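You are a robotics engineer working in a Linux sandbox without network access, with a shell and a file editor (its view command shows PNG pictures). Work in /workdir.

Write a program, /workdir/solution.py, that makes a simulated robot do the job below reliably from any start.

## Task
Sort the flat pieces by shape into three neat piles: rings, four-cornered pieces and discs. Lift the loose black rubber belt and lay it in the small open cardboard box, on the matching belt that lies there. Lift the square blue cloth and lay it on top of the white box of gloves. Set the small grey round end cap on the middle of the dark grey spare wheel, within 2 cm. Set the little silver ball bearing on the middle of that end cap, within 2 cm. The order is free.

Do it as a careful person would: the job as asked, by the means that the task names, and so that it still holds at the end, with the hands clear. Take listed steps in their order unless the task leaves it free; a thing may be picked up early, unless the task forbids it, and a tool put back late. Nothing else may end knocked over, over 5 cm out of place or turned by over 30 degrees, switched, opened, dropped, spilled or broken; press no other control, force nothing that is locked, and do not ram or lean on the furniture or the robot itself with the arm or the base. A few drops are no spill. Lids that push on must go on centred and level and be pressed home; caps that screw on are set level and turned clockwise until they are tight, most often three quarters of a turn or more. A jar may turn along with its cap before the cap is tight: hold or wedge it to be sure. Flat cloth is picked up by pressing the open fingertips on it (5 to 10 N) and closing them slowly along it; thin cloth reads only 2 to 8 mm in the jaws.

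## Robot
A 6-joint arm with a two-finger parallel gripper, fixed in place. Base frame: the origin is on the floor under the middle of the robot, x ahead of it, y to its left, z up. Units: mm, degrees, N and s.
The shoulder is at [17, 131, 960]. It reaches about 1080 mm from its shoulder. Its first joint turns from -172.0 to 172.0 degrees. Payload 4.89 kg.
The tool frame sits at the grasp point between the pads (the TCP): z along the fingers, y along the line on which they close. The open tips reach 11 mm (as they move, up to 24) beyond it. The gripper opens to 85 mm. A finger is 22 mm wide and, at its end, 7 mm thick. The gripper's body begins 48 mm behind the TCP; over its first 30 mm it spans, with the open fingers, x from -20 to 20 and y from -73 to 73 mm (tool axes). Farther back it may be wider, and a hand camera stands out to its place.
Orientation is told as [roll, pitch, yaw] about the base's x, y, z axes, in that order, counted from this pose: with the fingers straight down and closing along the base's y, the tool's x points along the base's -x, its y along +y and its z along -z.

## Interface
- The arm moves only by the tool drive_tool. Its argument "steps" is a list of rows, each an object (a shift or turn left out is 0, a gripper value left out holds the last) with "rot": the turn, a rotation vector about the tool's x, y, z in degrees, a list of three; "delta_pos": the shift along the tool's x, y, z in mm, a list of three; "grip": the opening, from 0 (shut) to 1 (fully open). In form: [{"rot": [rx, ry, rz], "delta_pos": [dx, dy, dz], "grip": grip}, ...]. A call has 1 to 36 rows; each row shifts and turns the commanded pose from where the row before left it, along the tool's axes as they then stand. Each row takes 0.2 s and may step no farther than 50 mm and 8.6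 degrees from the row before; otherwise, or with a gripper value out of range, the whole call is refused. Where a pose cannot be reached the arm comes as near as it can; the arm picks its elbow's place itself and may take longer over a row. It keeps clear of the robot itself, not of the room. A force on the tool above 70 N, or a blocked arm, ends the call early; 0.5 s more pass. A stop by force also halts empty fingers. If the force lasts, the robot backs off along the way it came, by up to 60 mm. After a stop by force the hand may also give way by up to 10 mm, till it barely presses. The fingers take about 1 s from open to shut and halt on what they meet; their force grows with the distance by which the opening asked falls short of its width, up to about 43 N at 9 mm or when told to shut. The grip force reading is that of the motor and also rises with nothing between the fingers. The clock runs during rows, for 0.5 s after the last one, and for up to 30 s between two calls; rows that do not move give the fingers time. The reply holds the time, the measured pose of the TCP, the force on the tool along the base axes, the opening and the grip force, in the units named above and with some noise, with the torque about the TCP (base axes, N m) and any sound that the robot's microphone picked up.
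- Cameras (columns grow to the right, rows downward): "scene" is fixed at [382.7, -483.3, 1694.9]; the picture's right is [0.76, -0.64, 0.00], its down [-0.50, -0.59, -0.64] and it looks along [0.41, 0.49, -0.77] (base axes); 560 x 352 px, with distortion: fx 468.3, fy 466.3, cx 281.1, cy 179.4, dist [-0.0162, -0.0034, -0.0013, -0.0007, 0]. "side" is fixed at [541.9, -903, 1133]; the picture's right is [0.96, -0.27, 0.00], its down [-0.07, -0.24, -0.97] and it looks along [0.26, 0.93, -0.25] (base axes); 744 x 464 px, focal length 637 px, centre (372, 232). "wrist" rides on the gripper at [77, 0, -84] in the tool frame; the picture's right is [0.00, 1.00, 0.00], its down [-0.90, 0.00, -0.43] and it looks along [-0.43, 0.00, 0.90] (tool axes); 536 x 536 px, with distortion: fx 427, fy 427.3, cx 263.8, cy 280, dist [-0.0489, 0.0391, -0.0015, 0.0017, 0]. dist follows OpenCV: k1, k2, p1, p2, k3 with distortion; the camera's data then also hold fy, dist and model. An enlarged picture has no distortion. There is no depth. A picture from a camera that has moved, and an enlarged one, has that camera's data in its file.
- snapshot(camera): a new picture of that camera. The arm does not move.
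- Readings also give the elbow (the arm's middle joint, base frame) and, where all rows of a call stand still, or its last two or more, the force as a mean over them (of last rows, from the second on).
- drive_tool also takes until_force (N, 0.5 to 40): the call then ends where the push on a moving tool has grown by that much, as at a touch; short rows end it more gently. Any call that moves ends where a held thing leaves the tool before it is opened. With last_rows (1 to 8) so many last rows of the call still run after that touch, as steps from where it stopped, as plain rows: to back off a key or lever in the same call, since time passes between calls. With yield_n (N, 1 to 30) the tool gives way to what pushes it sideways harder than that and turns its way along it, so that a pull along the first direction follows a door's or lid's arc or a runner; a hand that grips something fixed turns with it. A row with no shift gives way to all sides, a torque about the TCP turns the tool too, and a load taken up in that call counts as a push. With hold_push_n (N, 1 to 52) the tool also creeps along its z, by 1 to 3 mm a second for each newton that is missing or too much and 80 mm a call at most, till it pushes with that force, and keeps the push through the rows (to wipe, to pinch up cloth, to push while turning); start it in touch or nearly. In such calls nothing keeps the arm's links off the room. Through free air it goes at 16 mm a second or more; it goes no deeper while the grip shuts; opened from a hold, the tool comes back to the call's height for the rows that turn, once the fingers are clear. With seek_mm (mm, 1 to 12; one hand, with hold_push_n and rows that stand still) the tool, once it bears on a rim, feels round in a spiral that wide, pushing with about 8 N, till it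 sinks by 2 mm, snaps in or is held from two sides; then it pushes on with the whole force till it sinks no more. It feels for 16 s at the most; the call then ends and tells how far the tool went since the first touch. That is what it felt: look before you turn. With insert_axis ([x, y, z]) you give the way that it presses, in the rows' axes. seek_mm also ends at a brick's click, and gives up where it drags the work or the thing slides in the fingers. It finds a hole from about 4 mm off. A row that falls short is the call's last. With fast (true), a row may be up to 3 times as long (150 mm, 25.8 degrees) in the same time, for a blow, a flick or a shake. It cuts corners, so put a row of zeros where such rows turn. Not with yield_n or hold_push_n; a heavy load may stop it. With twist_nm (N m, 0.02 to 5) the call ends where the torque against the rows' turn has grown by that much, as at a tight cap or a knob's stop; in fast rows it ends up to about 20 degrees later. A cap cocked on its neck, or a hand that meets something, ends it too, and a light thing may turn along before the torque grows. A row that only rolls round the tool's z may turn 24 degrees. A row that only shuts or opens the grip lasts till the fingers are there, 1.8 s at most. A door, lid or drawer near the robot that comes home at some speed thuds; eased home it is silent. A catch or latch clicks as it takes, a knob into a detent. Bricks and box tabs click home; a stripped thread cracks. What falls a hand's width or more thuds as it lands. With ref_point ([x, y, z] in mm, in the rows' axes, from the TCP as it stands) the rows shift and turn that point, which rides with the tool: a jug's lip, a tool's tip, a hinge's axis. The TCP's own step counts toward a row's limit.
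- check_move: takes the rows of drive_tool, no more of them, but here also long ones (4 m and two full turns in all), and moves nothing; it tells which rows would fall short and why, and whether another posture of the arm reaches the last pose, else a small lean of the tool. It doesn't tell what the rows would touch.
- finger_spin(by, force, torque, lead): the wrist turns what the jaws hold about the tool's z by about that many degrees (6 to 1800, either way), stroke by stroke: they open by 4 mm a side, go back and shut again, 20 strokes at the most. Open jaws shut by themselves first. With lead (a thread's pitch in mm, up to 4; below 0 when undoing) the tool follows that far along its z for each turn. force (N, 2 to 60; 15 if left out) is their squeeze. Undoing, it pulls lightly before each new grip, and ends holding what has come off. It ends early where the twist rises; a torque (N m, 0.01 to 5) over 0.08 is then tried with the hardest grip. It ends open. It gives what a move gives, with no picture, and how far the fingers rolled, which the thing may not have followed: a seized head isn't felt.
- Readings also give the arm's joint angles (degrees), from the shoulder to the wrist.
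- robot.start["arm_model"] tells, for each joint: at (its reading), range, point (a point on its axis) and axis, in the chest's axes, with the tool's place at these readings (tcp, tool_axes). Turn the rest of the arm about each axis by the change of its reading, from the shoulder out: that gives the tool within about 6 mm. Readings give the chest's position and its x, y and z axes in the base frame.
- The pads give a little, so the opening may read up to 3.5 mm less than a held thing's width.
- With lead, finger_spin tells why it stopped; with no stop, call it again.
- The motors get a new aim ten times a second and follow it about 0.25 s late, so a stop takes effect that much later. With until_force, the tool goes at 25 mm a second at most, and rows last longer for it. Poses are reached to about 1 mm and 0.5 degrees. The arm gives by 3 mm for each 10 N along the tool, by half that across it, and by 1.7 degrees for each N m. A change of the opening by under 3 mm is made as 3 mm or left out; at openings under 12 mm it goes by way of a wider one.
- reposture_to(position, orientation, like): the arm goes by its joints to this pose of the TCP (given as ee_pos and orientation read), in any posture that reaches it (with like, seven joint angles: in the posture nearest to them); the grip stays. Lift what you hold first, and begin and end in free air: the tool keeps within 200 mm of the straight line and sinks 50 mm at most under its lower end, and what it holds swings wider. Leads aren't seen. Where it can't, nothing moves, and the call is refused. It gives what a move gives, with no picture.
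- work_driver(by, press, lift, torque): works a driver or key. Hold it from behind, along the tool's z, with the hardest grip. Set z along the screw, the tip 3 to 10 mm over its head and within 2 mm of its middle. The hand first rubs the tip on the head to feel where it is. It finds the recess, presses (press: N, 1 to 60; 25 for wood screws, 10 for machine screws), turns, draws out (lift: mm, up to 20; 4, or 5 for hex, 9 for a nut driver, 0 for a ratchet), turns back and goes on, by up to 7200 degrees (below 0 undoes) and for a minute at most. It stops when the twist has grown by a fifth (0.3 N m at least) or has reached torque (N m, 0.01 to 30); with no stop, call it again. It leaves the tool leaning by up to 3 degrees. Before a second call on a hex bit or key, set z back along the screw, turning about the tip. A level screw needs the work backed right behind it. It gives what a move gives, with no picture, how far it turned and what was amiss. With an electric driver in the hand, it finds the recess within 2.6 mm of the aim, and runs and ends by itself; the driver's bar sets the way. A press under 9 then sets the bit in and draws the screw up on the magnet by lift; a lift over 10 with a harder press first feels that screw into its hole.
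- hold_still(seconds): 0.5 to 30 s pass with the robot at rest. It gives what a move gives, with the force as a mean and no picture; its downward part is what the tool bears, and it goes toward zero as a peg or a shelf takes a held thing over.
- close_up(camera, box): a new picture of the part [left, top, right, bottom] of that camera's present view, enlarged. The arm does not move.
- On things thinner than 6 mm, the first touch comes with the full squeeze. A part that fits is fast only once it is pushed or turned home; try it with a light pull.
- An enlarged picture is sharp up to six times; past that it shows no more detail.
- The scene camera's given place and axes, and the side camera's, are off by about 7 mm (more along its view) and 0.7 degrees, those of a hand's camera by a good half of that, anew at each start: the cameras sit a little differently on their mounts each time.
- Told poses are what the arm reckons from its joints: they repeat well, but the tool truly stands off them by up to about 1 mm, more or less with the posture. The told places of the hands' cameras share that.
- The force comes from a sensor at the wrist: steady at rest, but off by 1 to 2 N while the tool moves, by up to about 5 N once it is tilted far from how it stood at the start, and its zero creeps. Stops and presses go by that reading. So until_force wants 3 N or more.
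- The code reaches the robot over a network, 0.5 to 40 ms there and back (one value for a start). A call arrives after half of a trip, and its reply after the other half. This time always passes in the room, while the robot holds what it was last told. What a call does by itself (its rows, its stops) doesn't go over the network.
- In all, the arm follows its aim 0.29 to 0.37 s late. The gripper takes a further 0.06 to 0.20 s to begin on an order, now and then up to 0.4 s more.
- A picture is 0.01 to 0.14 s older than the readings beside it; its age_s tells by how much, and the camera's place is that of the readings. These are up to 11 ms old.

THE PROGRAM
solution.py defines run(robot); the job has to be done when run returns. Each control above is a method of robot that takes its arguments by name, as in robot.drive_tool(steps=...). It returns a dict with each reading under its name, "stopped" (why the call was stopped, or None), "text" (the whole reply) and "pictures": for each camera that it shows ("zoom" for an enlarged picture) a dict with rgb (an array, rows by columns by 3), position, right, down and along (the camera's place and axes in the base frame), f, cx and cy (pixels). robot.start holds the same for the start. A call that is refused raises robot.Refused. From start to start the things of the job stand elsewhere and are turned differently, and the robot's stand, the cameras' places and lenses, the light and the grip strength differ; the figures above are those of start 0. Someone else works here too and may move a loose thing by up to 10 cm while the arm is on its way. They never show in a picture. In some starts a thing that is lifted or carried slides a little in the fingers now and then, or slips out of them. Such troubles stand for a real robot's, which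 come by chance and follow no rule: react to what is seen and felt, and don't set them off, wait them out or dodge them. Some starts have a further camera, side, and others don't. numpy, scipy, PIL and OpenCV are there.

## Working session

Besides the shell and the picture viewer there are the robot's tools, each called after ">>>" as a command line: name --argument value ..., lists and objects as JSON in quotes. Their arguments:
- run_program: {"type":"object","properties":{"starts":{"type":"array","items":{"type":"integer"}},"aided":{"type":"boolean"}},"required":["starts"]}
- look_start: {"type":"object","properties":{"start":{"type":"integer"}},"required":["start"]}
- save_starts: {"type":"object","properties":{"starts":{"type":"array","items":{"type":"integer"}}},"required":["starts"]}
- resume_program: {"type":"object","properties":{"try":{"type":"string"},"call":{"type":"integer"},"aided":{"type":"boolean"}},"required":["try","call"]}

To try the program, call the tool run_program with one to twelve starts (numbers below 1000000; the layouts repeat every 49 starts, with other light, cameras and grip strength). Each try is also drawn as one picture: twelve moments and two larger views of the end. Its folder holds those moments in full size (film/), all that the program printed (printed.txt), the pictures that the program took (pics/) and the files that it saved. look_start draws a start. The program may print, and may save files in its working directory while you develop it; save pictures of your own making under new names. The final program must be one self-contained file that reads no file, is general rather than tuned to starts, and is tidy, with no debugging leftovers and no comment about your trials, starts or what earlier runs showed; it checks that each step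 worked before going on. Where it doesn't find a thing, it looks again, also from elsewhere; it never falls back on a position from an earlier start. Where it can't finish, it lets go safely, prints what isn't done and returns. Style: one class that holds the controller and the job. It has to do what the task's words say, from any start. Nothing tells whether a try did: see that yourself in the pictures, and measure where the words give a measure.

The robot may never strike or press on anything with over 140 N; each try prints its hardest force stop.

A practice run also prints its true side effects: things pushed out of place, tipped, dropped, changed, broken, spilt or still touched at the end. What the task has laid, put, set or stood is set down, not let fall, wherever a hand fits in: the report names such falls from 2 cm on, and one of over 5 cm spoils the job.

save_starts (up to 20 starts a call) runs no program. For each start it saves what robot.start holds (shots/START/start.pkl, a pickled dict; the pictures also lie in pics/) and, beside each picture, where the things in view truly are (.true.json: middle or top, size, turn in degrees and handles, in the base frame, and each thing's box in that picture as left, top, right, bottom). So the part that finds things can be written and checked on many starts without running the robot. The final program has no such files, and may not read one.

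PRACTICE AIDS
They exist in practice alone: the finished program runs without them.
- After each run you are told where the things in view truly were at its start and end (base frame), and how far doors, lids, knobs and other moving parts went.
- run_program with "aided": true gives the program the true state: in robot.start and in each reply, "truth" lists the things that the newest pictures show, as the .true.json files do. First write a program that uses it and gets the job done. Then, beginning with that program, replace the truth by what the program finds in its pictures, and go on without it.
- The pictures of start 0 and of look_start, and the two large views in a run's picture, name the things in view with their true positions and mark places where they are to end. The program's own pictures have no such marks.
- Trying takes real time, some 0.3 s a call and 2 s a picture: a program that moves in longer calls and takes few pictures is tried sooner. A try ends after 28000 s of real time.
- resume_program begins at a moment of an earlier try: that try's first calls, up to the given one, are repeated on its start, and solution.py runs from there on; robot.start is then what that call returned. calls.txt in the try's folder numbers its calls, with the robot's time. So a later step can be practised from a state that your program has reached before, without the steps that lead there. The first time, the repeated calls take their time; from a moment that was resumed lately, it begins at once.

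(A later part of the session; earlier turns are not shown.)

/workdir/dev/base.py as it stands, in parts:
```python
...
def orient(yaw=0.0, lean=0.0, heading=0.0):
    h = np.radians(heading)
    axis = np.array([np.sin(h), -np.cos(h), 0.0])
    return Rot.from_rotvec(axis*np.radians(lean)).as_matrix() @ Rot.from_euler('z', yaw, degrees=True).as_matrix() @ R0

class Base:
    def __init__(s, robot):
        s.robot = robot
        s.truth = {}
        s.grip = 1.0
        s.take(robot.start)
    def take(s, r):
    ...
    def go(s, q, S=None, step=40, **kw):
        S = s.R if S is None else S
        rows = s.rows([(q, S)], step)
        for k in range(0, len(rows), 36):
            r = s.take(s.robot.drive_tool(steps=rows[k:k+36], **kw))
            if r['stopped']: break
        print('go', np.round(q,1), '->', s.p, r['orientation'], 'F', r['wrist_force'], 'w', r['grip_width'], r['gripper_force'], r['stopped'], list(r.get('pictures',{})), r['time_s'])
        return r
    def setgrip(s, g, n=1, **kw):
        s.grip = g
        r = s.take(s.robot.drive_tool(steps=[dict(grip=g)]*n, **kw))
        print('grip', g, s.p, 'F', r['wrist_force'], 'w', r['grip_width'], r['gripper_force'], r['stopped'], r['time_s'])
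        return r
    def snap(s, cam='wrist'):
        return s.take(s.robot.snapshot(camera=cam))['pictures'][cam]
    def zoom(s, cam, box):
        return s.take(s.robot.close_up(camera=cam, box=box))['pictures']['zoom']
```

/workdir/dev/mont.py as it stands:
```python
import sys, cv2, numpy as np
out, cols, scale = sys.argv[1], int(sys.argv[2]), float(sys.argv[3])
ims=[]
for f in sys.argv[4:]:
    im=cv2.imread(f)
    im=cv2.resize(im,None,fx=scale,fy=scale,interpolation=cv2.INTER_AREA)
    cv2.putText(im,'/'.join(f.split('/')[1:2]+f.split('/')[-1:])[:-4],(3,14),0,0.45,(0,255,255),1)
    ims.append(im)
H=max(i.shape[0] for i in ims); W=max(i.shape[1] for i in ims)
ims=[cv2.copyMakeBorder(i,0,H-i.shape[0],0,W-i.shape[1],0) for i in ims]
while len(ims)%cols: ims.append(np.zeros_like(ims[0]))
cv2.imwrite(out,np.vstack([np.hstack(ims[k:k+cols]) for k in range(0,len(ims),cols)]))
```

View /workdir/v/a.png

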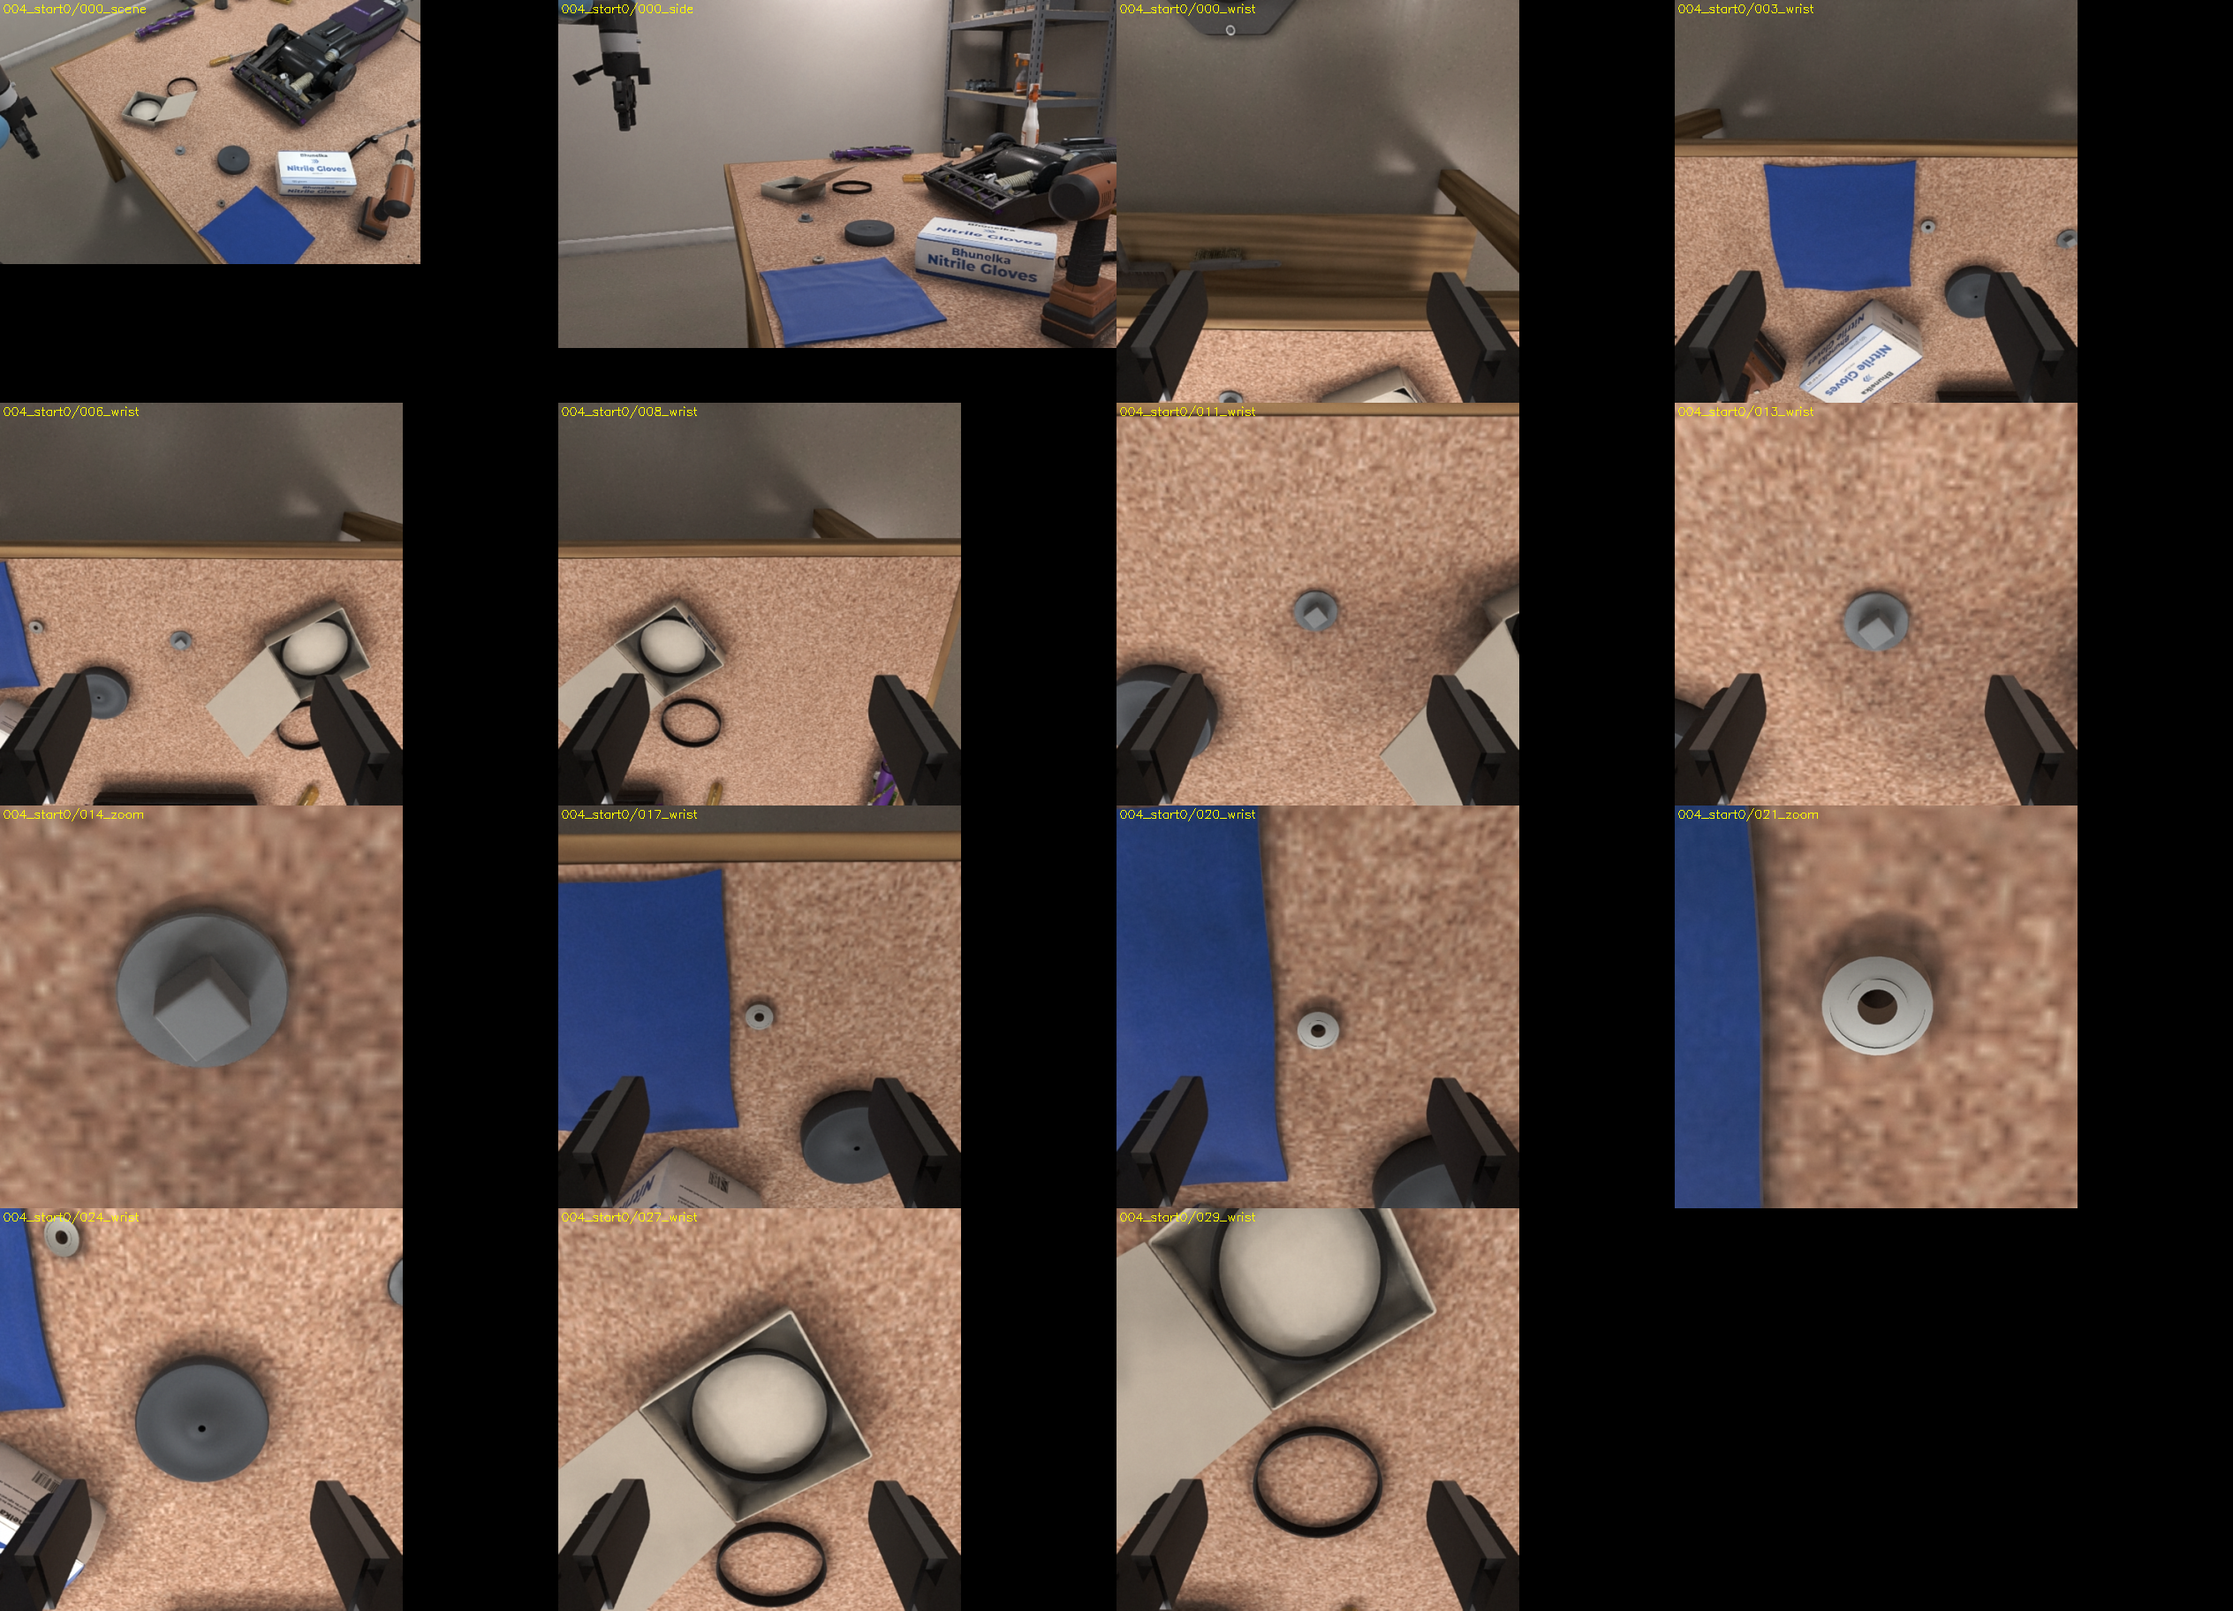

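```bash
cd /workdir; cat >> dev/base.py <<'E'
    def watch(s, point, half=200, cams=('side',)):
        for cam in cams:
            c = s.robot.start['pictures'][cam] if cam in s.robot.start.get('pictures', {}) else s.snap(cam)
            d = np.array(point, float) - c['position']
            z = d @ c['along']
            u, v, h = c['cx'] + c['f']*(d @ c['right'])/z, c['cy'] + c['f']*(d @ c['down'])/z, c['f']*half/z
            H, W = c['rgb'].shape[:2]
            s.zoom(cam, [int(max(0, u-h*1.3)), int(max(0, v-h)), int(min(W, u+h*1.3)), int(min(H, v+h))])
E
cat > dev/explore2.py <<'E'
def run(robot):
    b = Base(robot)
    C = b.truth['microfibre cloth']
    G = b.truth['box of nitrile gloves']
    c = np.array(C['centre']); g = np.array(G['centre'])
    b.go([c[0], c[1], 1000], orient())
    b.setgrip(0.5)
    b.go([c[0], c[1], 830], orient())
    r = b.go([c[0], c[1], 780], orient(), step=4, until_force=5)
    print(r['text'])
    b.snap()
    rows = [dict(grip=float(x)) for x in np.linspace(0.5, 0, 12)] + [dict(grip=0)]*3
    b.grip = 0
    r = b.take(robot.drive_tool(steps=rows, hold_push_n=7))
    print(r['text'])
    b.snap()
    b.watch([c[0], c[1], 830])
    b.go([c[0], c[1], 870], orient(), step=15)
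    b.watch([c[0], c[1], 830])
    b.go([c[0], c[1], 1020], orient(), step=20)
    b.watch([c[0], c[1], 920], cams=('side','scene'))
    b.snap()
    print(b.truth['microfibre cloth'])
    hd = np.degrees(np.arctan2(g[1], g[0]-60))
    S = orient(0, 12, hd)
    b.go([g[0], g[1], 1020], S, step=20)
    b.go([g[0], g[1], 930], S, step=15)
    b.watch([g[0], g[1], 880])
    b.go([g[0], g[1], 875], S, step=15)
    b.watch([g[0], g[1], 880])
    b.setgrip(0.5)
    b.go([g[0]-80, g[1], 1020], S, step=15)
    b.watch([g[0], g[1], 850], cams=('side','scene'))
    b.snap()
    print(b.truth['microfibre cloth'])
E
cat dev/base.py dev/explore2.py > solution.py
```

```text
(no output)
```

>>> run_program --starts '[9]' --aided true

```text
start 9: the program ran to its end; ended at 30 s after 24 calls; force stops 0; side effects: none; picture: runs/005_start9/film.png
truly, at the start (base frame, mm): roll end cap middle [743.0, -51.0, 788.0], turned -154.0 degrees; spare wheel middle [871.0, 142.0, 791.0], turned 128.0 degrees; ball bearing middle [646.0, 186.0, 783.0], turned 163.0 degrees; new belt middle [925.0, 350.0, 786.0]; belt box middle [670.0, 310.0, 796.0], turned 146.0 degrees; microfibre cloth middle [732.0, -252.0, 783.0], its own corners [[612.0, -140.0, 783.0], [618.0, -364.0, 784.0], [845.0, -359.0, 783.0], [838.0, -135.0, 784.0]], 100% lying open; box of nitrile gloves middle [959.0, -181.0, 813.0], turned -80.0 degrees
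truly, at the end (base frame, mm): roll end cap middle [743.0, -51.0, 788.0], turned -154.0 degrees; spare wheel middle [871.0, 142.0, 791.0], turned 128.0 degrees; ball bearing middle [646.0, 186.0, 783.0], turned 163.0 degrees; new belt middle [925.0, 350.0, 786.0]; belt box middle [670.0, 310.0, 796.0], turned 146.0 degrees; microfibre cloth middle [967.0, -183.0, 862.0], its own corners [[899.0, -190.0, 849.0], [921.0, -224.0, 854.0], [1017.0, -226.0, 854.0], [1016.0, -136.0, 797.0]], 33% lying open; box of nitrile gloves middle [959.0, -181.0, 813.0], turned -80.0 degrees; drill clutch ring middle [1052.0, -406.0, 978.0], turned to 60.0 degrees (shut 0.0, open 120.0); brown cordless drill middle [986.0, -437.0, 916.0], turned 25.0 degrees; drill chuck middle [1081.0, -393.0, 978.0], turned to 0.0 degrees (shut 0.0, open 360.0); sole plate screw middle [1112.0, -56.0, 828.0], turned -90.0 degrees; brown-band battery middle [1005.0, -428.0, 811.0], turned 25.0 degrees; sole plate screw middle [1170.0, -47.0, 852.0], turned -90.0 degrees; black pen torch middle [1186.0, -250.0, 791.0], turned -90.0 degrees; worn bristle barrel middle [1136.0, 91.0, 820.0], turned to -0.0 degrees (shut 0.0, open 360.0)
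truly, parts that move: drill clutch ring turns from 0 (shut) to 120 (open) degrees: 60 at the start, 60 to 60 on the way, 60 at the end; drill chuck turns from 0 (shut) to 360 (open) degrees: 0 at the start, 0 to 0 on the way, 0 at the end; worn bristle barrel turns from 0 (shut) to 360 (open) degrees: -0 at the start, -0 to -0 on the way, -0 at the end; east vacuum wheel turns from 0 (shut) to 360 (open) degrees: 0 at the start, 0 to 0 on the way, 0 at the end; yellow direction slider slides from -5 (shut) to 5 (open) mm: 0 at the start, 0 to 0 on the way, 0 at the end; white height cam turns from 0 (shut) to 180 (open) degrees: 0 at the start, 0 to 0 on the way, 0 at the end
ed; the commanded pose now lies on the row's line, as far along as the tool got [] 7.6
time_s: 7.6
ee_pos: [732.5, -252.6, 805.7]
orientation: [0.0, 0.1, 0.0]
wrist_force: [-0.8, 0.2, 2.2]
torque: [0.03, -0.05, 0.0]
grip_width: 42.5
gripper_force: 0.0
joint angles: [-31.3, 42.3, 0.0, 82.9, 125.2, 90.1, -31.3]
elbow: [308.1, -142.9, 1273.9]
joints allow a turn about the tool's z of: [200.0, -140.0]
chest position: [-0.1, 0.0, 960.0]
chest axes: [[1.0, 0.0, 0.0001], [0.0, 1.0, 0.0], [-0.0001, 0.0, 1.0]]
stopped in row 9: the force on the tool changed by as much as was asked; the commanded pose now lies on the row's line, as far along as the tool got
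time_s: 13.4
ee_pos: [732.7, -252.1, 807.0]
orientation: [0.0, -0.3, 0.0]
wrist_force: [-0.4, 0.7, 7.0]
mean force: [-0.18, 0.51, 7.02]
torque: [0.0, 0.05, 0.01]
grip_width: 4.4
gripper_force: 28.4
joint angles: [-31.4, 42.1, 0.0, 83.3, 125.7, 89.8, -31.4]
elbow: [306.9, -142.3, 1275.1]
joints allow a turn about the tool's z of: [200.0, -140.0]
chest position: [-0.2, 0.1, 960.0]
chest axes: [[1.0, 0.0, 0.0002], [0.0, 1.0, -0.0001], [-0.0002, 0.0001, 1.0]]
go [ 732. -252.  870.] -> [ 731.7 -251.9  866.2] [0.1, 0.1, 0.1] F [-0.1, 0.0, -0.3] w 4.4 28.0 None [] 15.1
go [ 732. -252. 1020.] -> [ 731.8 -251.9 1020.3] [0.1, 0.1, 0.1] F [-0.4, 0.1, -0.9] w 4.4 28.1 None [] 17.5
{'name': 'microfibre cloth', 'centre': [733.0, -258.0, 941.0], 'corners': [[788.0, -311.0, 946.0], [763.0, -199.0, 908.0], [671.0, -219.0, 906.0], [698.0, -320.0, 948.0]], 'top_z': 1012.0, 'own_corners': [[680.0, -260.0, 867.0], [712.0, -286.0, 869.0], [758.0, -286.0, 877.0], [779.0, -235.0, 870.0]], 'lies_open': 0.22}
go [ 959. -181. 1020.] -> [ 959.  -181.1 1020.3] [-2.6, -11.7, 0.0] F [-0.8, -0.5, 0.4] w 4.4 28.2 None [] 20.7
go [ 959. -181.  930.] -> [ 959.1 -181.1  930.7] [-2.6, -12.1, 0.6] F [-0.8, -0.1, 0.8] w 4.4 28.0 None [] 22.8
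go [ 959. -181.  875.] -> [ 959.7 -181.6  883.2] [-2.6, -12.1, 0.1] F [-1.5, 0.6, 14.7] w 4.4 28.5 None [] 24.3
grip 0.5 [ 959.4 -181.7  886.7] F [-0.8, -0.1, 0.8] w 42.5 0.0 None 27.4
go [ 879. -181. 1020.] -> [ 879.9 -181.1 1008.4] [-1.9, -11.4, 0.0] F [-0.4, -0.4, 0.3] w 42.5 0.0 None [] 30.3
{'name': 'microfibre cloth', 'centre': [967.0, -183.0, 862.0], 'corners': [[1027.0, -231.0, 850.0], [1011.0, -113.0, 848.0], [929.0, -126.0, 849.0], [897.0, -224.0, 847.0]], 'top_z': 899.0, 'own_corners': [[899.0, -190.0, 849.0], [921.0, -224.0, 854.0], [1017.0, -226.0, 854.0], [1016.0, -136.0, 797.0]], 'lies_open': 0.33}
```

```bash
cd /workdir; python3 dev/mont.py v/a.png 4 0.6 $(ls runs/005_start9/pics/*.png | grep -v 000_)
```

```text
(no output)
```

View /workdir/v/a.png

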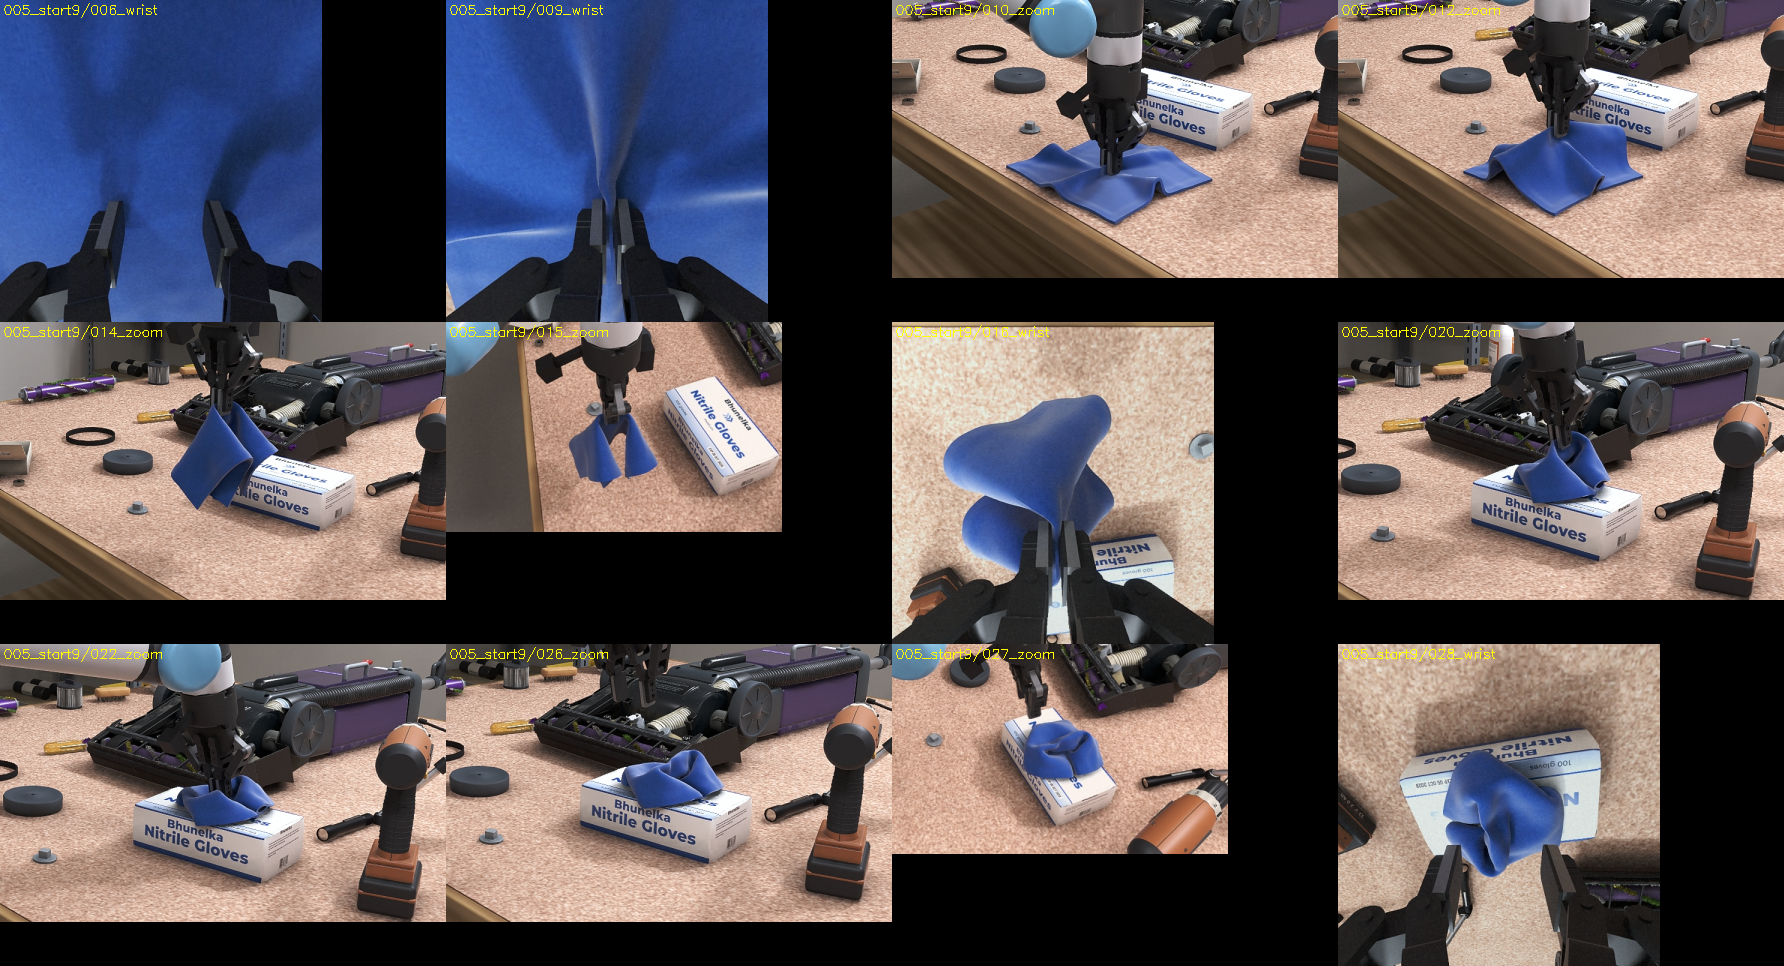

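```bash
cd /workdir; cat > dev/explore3.py <<'E'
def unit(v): return np.array(v, float)/np.linalg.norm(v)
def run(robot):
    b = Base(robot)
    C = b.truth['microfibre cloth']
    G = b.truth['box of nitrile gloves']
    c = np.array(C['centre']); g = np.array(G['centre'])
    own = np.array(C['own_corners'])
    mid = (own[0]+own[1])/2
    inward = unit(np.r_[(c-mid)[:2], 0])
    grasp = mid + inward*32
    yaw = np.degrees(np.arctan2(inward[1], inward[0]))
    S = orient(yaw+90)
    b.grip = 0.35
    b.go([grasp[0], grasp[1], 1000], S)
    b.go([grasp[0], grasp[1], 820], S)
    r = b.go([grasp[0], grasp[1], 790], S, step=4, until_force=5)
    b.snap()
    rows = [dict(grip=float(x)) for x in np.linspace(0.35, 0, 10)] + [dict(grip=0)]*3
    b.grip = 0
    r = b.take(robot.drive_tool(steps=rows, hold_push_n=7))
    print(r['text'])
    b.watch([c[0], c[1], 830])
    b.go([grasp[0]+30, grasp[1], 900], S, step=15)
    b.watch([c[0], c[1], 830])
    b.go([c[0], c[1], 1080], S, step=20)
    b.watch([c[0], c[1], 950], cams=('side','scene'))
    print(b.truth['microfibre cloth'])
    dirs = [G['yaw']+90*k for k in range(-4,5)]
    a = min(dirs, key=lambda d: abs(d))
    u = np.array([np.cos(np.radians(a)), np.sin(np.radians(a)), 0])
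    half = 61 if round((a-G['yaw'])/90) % 2 else 107
    S = orient(a+90, 55, a)
    b.go([c[0]+50, c[1], 1090], S, step=20)
    b.watch([c[0]+50, c[1], 950], cams=('side','scene'))
    top = np.array([g[0], g[1], 846.])
    Z = np.array([0,0,1.])
    b.go(top + u*(half+10) + Z*250, S, step=20)
    b.go(top + u*(half+10) + Z*150, S, step=15)
    b.watch(top+Z*60, cams=('side','scene'))
    b.go(top + u*(-20) + Z*110, S, step=10)
    b.watch(top+Z*60, cams=('side','scene'))
    b.go(top + u*(-105) + Z*35, S, step=10)
    b.watch(top+Z*60, cams=('side','scene'))
    b.setgrip(0.4)
    b.go(b.p - S[:,2]*60, S, step=15)
    b.go([g[0]-200, g[1], 1050], orient(0), step=25)
    b.watch(top, cams=('side','scene'))
    b.snap()
    print(b.truth['microfibre cloth'])
E
cat dev/base.py dev/explore3.py > solution.py
```

```text
(no output)
```

>>> run_program --starts '[9]' --aided true

```text
start 9: the program ran to its end; ended at 37 s after 30 calls; force stops 0; side effects: none; picture: runs/006_start9/film.png
truly, at the start (base frame, mm): roll end cap middle [743.0, -51.0, 788.0], turned -154.0 degrees; spare wheel middle [871.0, 142.0, 791.0], turned 128.0 degrees; ball bearing middle [646.0, 186.0, 783.0], turned 163.0 degrees; new belt middle [925.0, 350.0, 786.0]; belt box middle [670.0, 310.0, 796.0], turned 146.0 degrees; microfibre cloth middle [732.0, -252.0, 783.0], its own corners [[612.0, -140.0, 783.0], [618.0, -364.0, 784.0], [845.0, -359.0, 783.0], [838.0, -135.0, 784.0]], 100% lying open; box of nitrile gloves middle [959.0, -181.0, 813.0], turned -80.0 degrees
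truly, at the end (base frame, mm): roll end cap middle [743.0, -51.0, 788.0], turned -154.0 degrees; spare wheel middle [871.0, 142.0, 791.0], turned 128.0 degrees; ball bearing middle [646.0, 186.0, 783.0], turned 163.0 degrees; new belt middle [925.0, 350.0, 786.0]; belt box middle [670.0, 310.0, 796.0], turned 146.0 degrees; microfibre cloth middle [961.0, -183.0, 851.0], its own corners [[933.0, -177.0, 849.0], [924.0, -193.0, 848.0], [1074.0, -235.0, 823.0], [1016.0, -87.0, 800.0]], 62% lying open; box of nitrile gloves middle [959.0, -181.0, 813.0], turned -80.0 degrees; brown cordless drill middle [986.0, -437.0, 916.0], turned 25.0 degrees; drill clutch ring middle [1052.0, -406.0, 978.0], turned to 60.0 degrees (shut 0.0, open 120.0); drill chuck middle [1081.0, -393.0, 978.0], turned to 0.0 degrees (shut 0.0, open 360.0); brown-band battery middle [1005.0, -428.0, 811.0], turned 25.0 degrees; sole plate screw middle [1112.0, -56.0, 828.0], turned -90.0 degrees
truly, parts that move: drill clutch ring turns from 0 (shut) to 120 (open) degrees: 60 at the start, 60 to 60 on the way, 60 at the end; drill chuck turns from 0 (shut) to 360 (open) degrees: 0 at the start, 0 to 0 on the way, 0 at the end; yellow direction slider slides from -5 (shut) to 5 (open) mm: 0 at the start, 0 to 0 on the way, 0 at the end; east vacuum wheel turns from 0 (shut) to 360 (open) degrees: 0 at the start, 0 to 0 on the way, 0 at the end; worn bristle barrel turns from 0 (shut) to 360 (open) degrees: -0 at the start, -0 to -0 on the way, -0 at the end; work lamp head turns from 0 (shut) to 50 (open) degrees: -0 at the start, -0 to -0 on the way, -0 at the end; white height cam turns from 0 (shut) to 180 (open) degrees: 0 at the start, 0 to 0 on the way, 0 at the end
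, 89.9] F [-0.2, -0.2, 0.5] w 30.0 0.0 None [] 4.8
go [ 647. -252.  790.] -> [ 646.8 -252.   807.3] [-0.1, 0.0, 89.9] F [-0.6, 0.1, 3.2] w 30.0 0.4 stopped in row 6: the force on the tool changed by as much as was asked; the commanded pose now lies on the row's line, as far along as the tool got [] 6.5
time_s: 11.5
ee_pos: [647.4, -252.3, 807.0]
orientation: [-0.1, 0.2, 89.9]
wrist_force: [2.4, 0.5, 6.9]
mean force: [0.23, 0.27, 6.68]
torque: [-0.01, 0.02, 0.01]
grip_width: 3.7
gripper_force: 32.6
joint angles: [-35.3, 33.6, 0.0, 98.9, 132.7, 90.1, -125.2]
elbow: [255.9, -129.9, 1313.9]
joints allow a turn about the tool's z of: [300.0, -50.0]
chest position: [-0.1, 0.1, 960.0]
chest axes: [[1.0, 0.0, 0.0001], [0.0, 1.0, -0.0001], [-0.0001, 0.0001, 1.0]]
go [ 677. -252.  900.] -> [ 676.3 -252.   897.3] [0.1, -0.3, 89.9] F [0.3, 0.1, -0.7] w 3.3 32.6 None [] 13.6
go [ 732. -252. 1080.] -> [ 732.2 -251.2 1080.4] [0.0, -0.2, 90.4] F [-0.2, 0.2, -0.4] w 3.3 32.3 None [] 16.3
{'name': 'microfibre cloth', 'centre': [736.0, -251.0, 965.0], 'corners': [[796.0, -307.0, 935.0], [760.0, -175.0, 971.0], [692.0, -218.0, 982.0], [683.0, -286.0, 991.0]], 'top_z': 1065.0, 'own_corners': [[692.0, -218.0, 982.0], [683.0, -286.0, 991.0], [786.0, -285.0, 855.0], [758.0, -204.0, 853.0]], 'lies_open': 0.21}
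go [ 782. -252. 1090.] -> [ 781.6 -252.2 1090.2] [-55.0, 0.5, 99.7] F [-2.9, 0.9, -0.1] w 3.3 31.1 None [] 18.7
go [1028.9 -168.7 1096. ] -> [1028.7 -168.2 1095.5] [-55.1, -0.3, 100.0] F [-3.0, 1.2, -0.4] w 3.3 31.8 None [] 22.3
go [1028.9 -168.7  996. ] -> [1028.8 -168.8  996.4] [-54.9, 0.2, 100.1] F [-2.3, 1.4, -0.1] w 3.3 31.6 None [] 24.4
go [ 939.3 -184.5  956. ] -> [ 940. -184.  956.] [-54.9, 0.2, 100.1] F [-2.3, 1.1, -0.1] w 3.3 31.7 None [] 27.1
go [ 855.6 -199.2  881. ] -> [ 856.  -199.4  881.5] [-55.0, -0.3, 100.1] F [-2.3, 1.2, 0.2] w 3.3 31.1 None [] 30.3
grip 0.4 [ 856.  -199.5  881.4] F [-2.4, 1.1, 0.4] w 34.0 0.1 None 31.9
go [ 807.6 -208.   915.8] -> [ 806.7 -208.1  915.3] [-55.1, -0.2, 99.9] F [-2.4, 1.2, -0.4] w 34.0 0.0 None [] 33.4
go [ 759. -181. 1050.] -> [ 759.5 -180.  1050.9] [-0.1, -0.1, 0.0] F [0.2, 0.2, 0.2] w 34.0 0.1 None [] 36.9
{'name': 'microfibre cloth', 'centre': [961.0, -183.0, 851.0], 'corners': [[1074.0, -235.0, 823.0], [1011.0, -85.0, 837.0], [864.0, -164.0, 840.0], [970.0, -284.0, 853.0]], 'top_z': 874.0, 'own_corners': [[933.0, -177.0, 849.0], [924.0, -193.0, 848.0], [1074.0, -235.0, 823.0], [1016.0, -87.0, 800.0]], 'lies_open': 0.62}
```

```bash
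cd /workdir; R=$(ls -d runs/* | tail -1); python3 dev/mont.py v/a.png 4 0.6 $(ls $R/pics/*.png | grep -v 000_)
```

```text
(no output)
```

View /workdir/v/a.png

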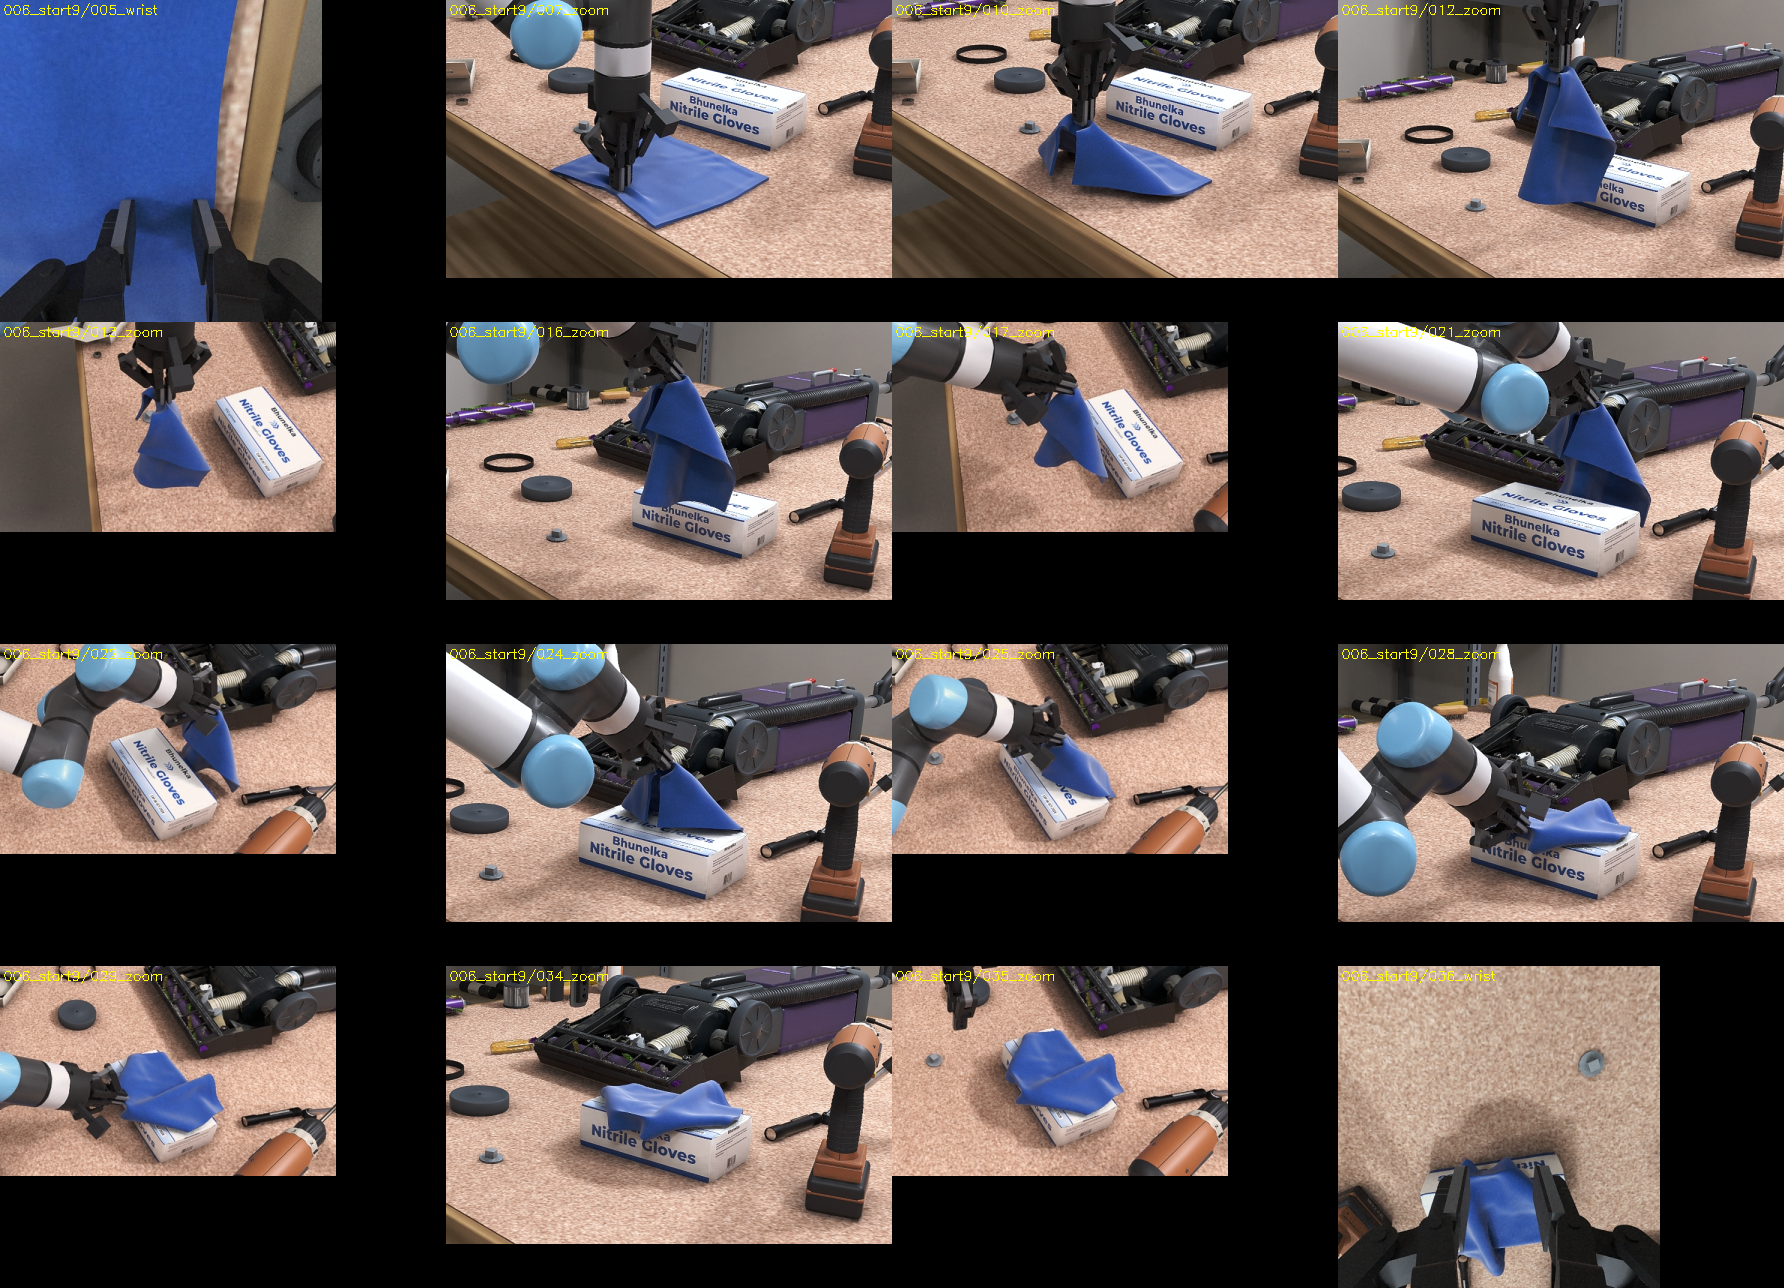

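```bash
cd /workdir; sed -n 1,14p runs/006_start9/calls.txt; python3 - <<'E'
s=open('dev/base.py').read()
s=s.replace("c = s.robot.start['pictures'][cam] if cam in s.robot.start.get('pictures', {}) else s.snap(cam)",
"""if cam not in s.cams: s.cams[cam] = s.snap(cam)
            c = s.cams[cam]""").replace("        s.truth = {}\n","        s.truth = {}\n        s.cams = dict(robot.start.get('pictures', {}))\n")
open('dev/base.py','w').write(s)
E
cat > dev/explore4.py <<'E'
def run(robot):
    b = Base(robot)
    b.grip = 0
    a = 10; half = 61
    u = np.array([np.cos(np.radians(a)), np.sin(np.radians(a)), 0])
    top = np.array([959, -181, 846.])
    Z = np.array([0,0,1.])
    hd = -10
    b.go(top + u*(half-10) + Z*245, orient(a+90, 45, hd), step=30)
    b.go(top + u*(half-10) + Z*165, orient(a+90, 35, hd), step=20)
    b.watch(top+Z*60, cams=('side',))
    b.go(top + u*(-40) + Z*115, orient(a+90, 0, hd), step=10)
    b.watch(top+Z*60, cams=('side','scene'))
    print(b.truth['microfibre cloth'])
    b.go(top + u*(-70) + Z*80, orient(a+90, 0, hd), step=10)
    b.watch(top+Z*60, cams=('side',))
    b.go(top + u*(-80) + Z*28, orient(a+90, 0, hd), step=10)
    b.watch(top+Z*60, cams=('side','scene'))
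    b.setgrip(0.4)
    b.go(b.p + Z*80 - u*30, step=25)
    b.watch(top, cams=('side','scene'))
    print(b.truth['microfibre cloth'])
E
cat dev/base.py dev/explore4.py > solution.py
```

```text
1 3.1 s drive_tool
2 4.8 s drive_tool
3 6.5 s drive_tool
4 6.6 s snapshot
5 11.5 s drive_tool
6 11.5 s close_up
7 13.6 s drive_tool
8 13.6 s close_up
9 16.3 s drive_tool
10 16.4 s close_up
11 16.4 s close_up
12 18.7 s drive_tool
13 18.7 s close_up
14 18.8 s close_up
```

>>> resume_program --try "006_start9" --call 9 --aided true

```text
start 9: the program ran to its end; ended at 31 s after 17 calls; force stops 0; side effects: none; picture: runs/007_start9/film.png
truly, at the start (base frame, mm): roll end cap middle [743.0, -51.0, 788.0], turned -154.0 degrees; spare wheel middle [871.0, 142.0, 791.0], turned 128.0 degrees; ball bearing middle [646.0, 186.0, 783.0], turned 163.0 degrees; new belt middle [925.0, 350.0, 786.0]; belt box middle [670.0, 310.0, 796.0], turned 146.0 degrees; microfibre cloth middle [732.0, -252.0, 783.0], its own corners [[612.0, -140.0, 783.0], [618.0, -364.0, 784.0], [845.0, -359.0, 783.0], [838.0, -135.0, 784.0]], 100% lying open; box of nitrile gloves middle [959.0, -181.0, 813.0], turned -80.0 degrees
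truly, at the end (base frame, mm): roll end cap middle [743.0, -51.0, 788.0], turned -154.0 degrees; spare wheel middle [871.0, 142.0, 791.0], turned 128.0 degrees; ball bearing middle [646.0, 186.0, 783.0], turned 163.0 degrees; new belt middle [925.0, 350.0, 786.0]; belt box middle [670.0, 310.0, 796.0], turned 146.0 degrees; microfibre cloth middle [956.0, -185.0, 852.0], its own corners [[886.0, -176.0, 834.0], [892.0, -211.0, 838.0], [1075.0, -240.0, 818.0], [1033.0, -143.0, 825.0]], 59% lying open; box of nitrile gloves middle [959.0, -181.0, 813.0], turned -80.0 degrees; brown cordless drill middle [986.0, -437.0, 916.0], turned 25.0 degrees; drill clutch ring middle [1052.0, -406.0, 978.0], turned to 60.0 degrees (shut 0.0, open 120.0); drill chuck middle [1081.0, -393.0, 978.0], turned to 0.0 degrees (shut 0.0, open 360.0); brown-band battery middle [1005.0, -428.0, 811.0], turned 25.0 degrees; sole plate screw middle [1112.0, -56.0, 828.0], turned -90.0 degrees; sole plate screw middle [1170.0, -47.0, 852.0], turned -90.0 degrees; black pen torch middle [1186.0, -250.0, 791.0], turned -90.0 degrees; worn bristle barrel middle [1136.0, 91.0, 820.0], turned to -0.0 degrees (shut 0.0, open 360.0)
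truly, parts that move: drill clutch ring turns from 0 (shut) to 120 (open) degrees: 60 at the start, 60 to 60 on the way, 60 at the end; drill chuck turns from 0 (shut) to 360 (open) degrees: 0 at the start, 0 to 0 on the way, 0 at the end; east vacuum wheel turns from 0 (shut) to 360 (open) degrees: 0 at the start, 0 to 0 on the way, 0 at the end; worn bristle barrel turns from 0 (shut) to 360 (open) degrees: -0 at the start, -0 to -0 on the way, -0 at the end; work lamp head turns from 0 (shut) to 50 (open) degrees: -0 at the start, -0 to -0 on the way, -0 at the end; white height cam turns from 0 (shut) to 180 (open) degrees: 0 at the start, 0 to 0 on the way, 0 at the end; yellow direction slider slides from -5 (shut) to 5 (open) mm: 0 at the start, 0 to 0 on the way, 0 at the end
go [1009.2 -172.1 1091. ] -> [1009.3 -172.6 1090.7] [-43.2, 14.3, 94.2] F [-2.2, -0.2, 0.6] w 3.3 31.4 None [] 19.2
go [1009.2 -172.1 1011. ] -> [1009.3 -172.2 1011.2] [-33.6, 11.3, 96.6] F [-1.1, -0.6, 0.1] w 3.3 31.7 None [] 20.7
go [ 919.6 -187.9  961. ] -> [ 919.9 -188.4  961.7] [0.2, -0.2, 100.2] F [-0.2, 0.3, 0.4] w 3.3 30.7 None [] 23.7
{'name': 'microfibre cloth', 'centre': [974.0, -182.0, 876.0], 'corners': [[1057.0, -227.0, 793.0], [1015.0, -99.0, 857.0], [881.0, -175.0, 855.0], [890.0, -218.0, 894.0]], 'top_z': 944.0, 'own_corners': [[881.0, -175.0, 855.0], [888.0, -213.0, 857.0], [1057.0, -227.0, 793.0], [1042.0, -149.0, 828.0]], 'lies_open': 0.41}
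go [ 890.1 -193.2  926. ] -> [ 889.9 -192.7  925.9] [-0.1, 0.3, 99.7] F [0.1, -0.3, 0.2] w 3.3 31.2 None [] 25.5
go [ 880.2 -194.9  874. ] -> [ 880.1 -195.1  874.5] [0.3, 0.1, 100.2] F [0.1, 0.0, 0.5] w 3.3 30.9 None [] 27.4
grip 0.4 [ 880.1 -195.1  874.4] F [-0.2, 0.0, 0.7] w 34.0 0.0 None 29.0
go [ 850.6 -200.3  954.4] -> [ 850.1 -200.4  954.6] [0.2, 0.1, 100.2] F [0.0, 0.3, 0.0] w 34.0 0.1 None [] 30.5
{'name': 'microfibre cloth', 'centre': [956.0, -185.0, 852.0], 'corners': [[1075.0, -240.0, 818.0], [1003.0, -106.0, 850.0], [858.0, -147.0, 826.0], [902.0, -262.0, 849.0]], 'top_z': 879.0, 'own_corners': [[886.0, -176.0, 834.0], [892.0, -211.0, 838.0], [1075.0, -240.0, 818.0], [1033.0, -143.0, 825.0]], 'lies_open': 0.59}
```

```bash
cd /workdir; R=$(ls -d runs/* | tail -1); python3 dev/mont.py v/a.png 4 0.6 $(ls $R/pics/*zoom.png | tail -8)
```

```text
(no output)
```

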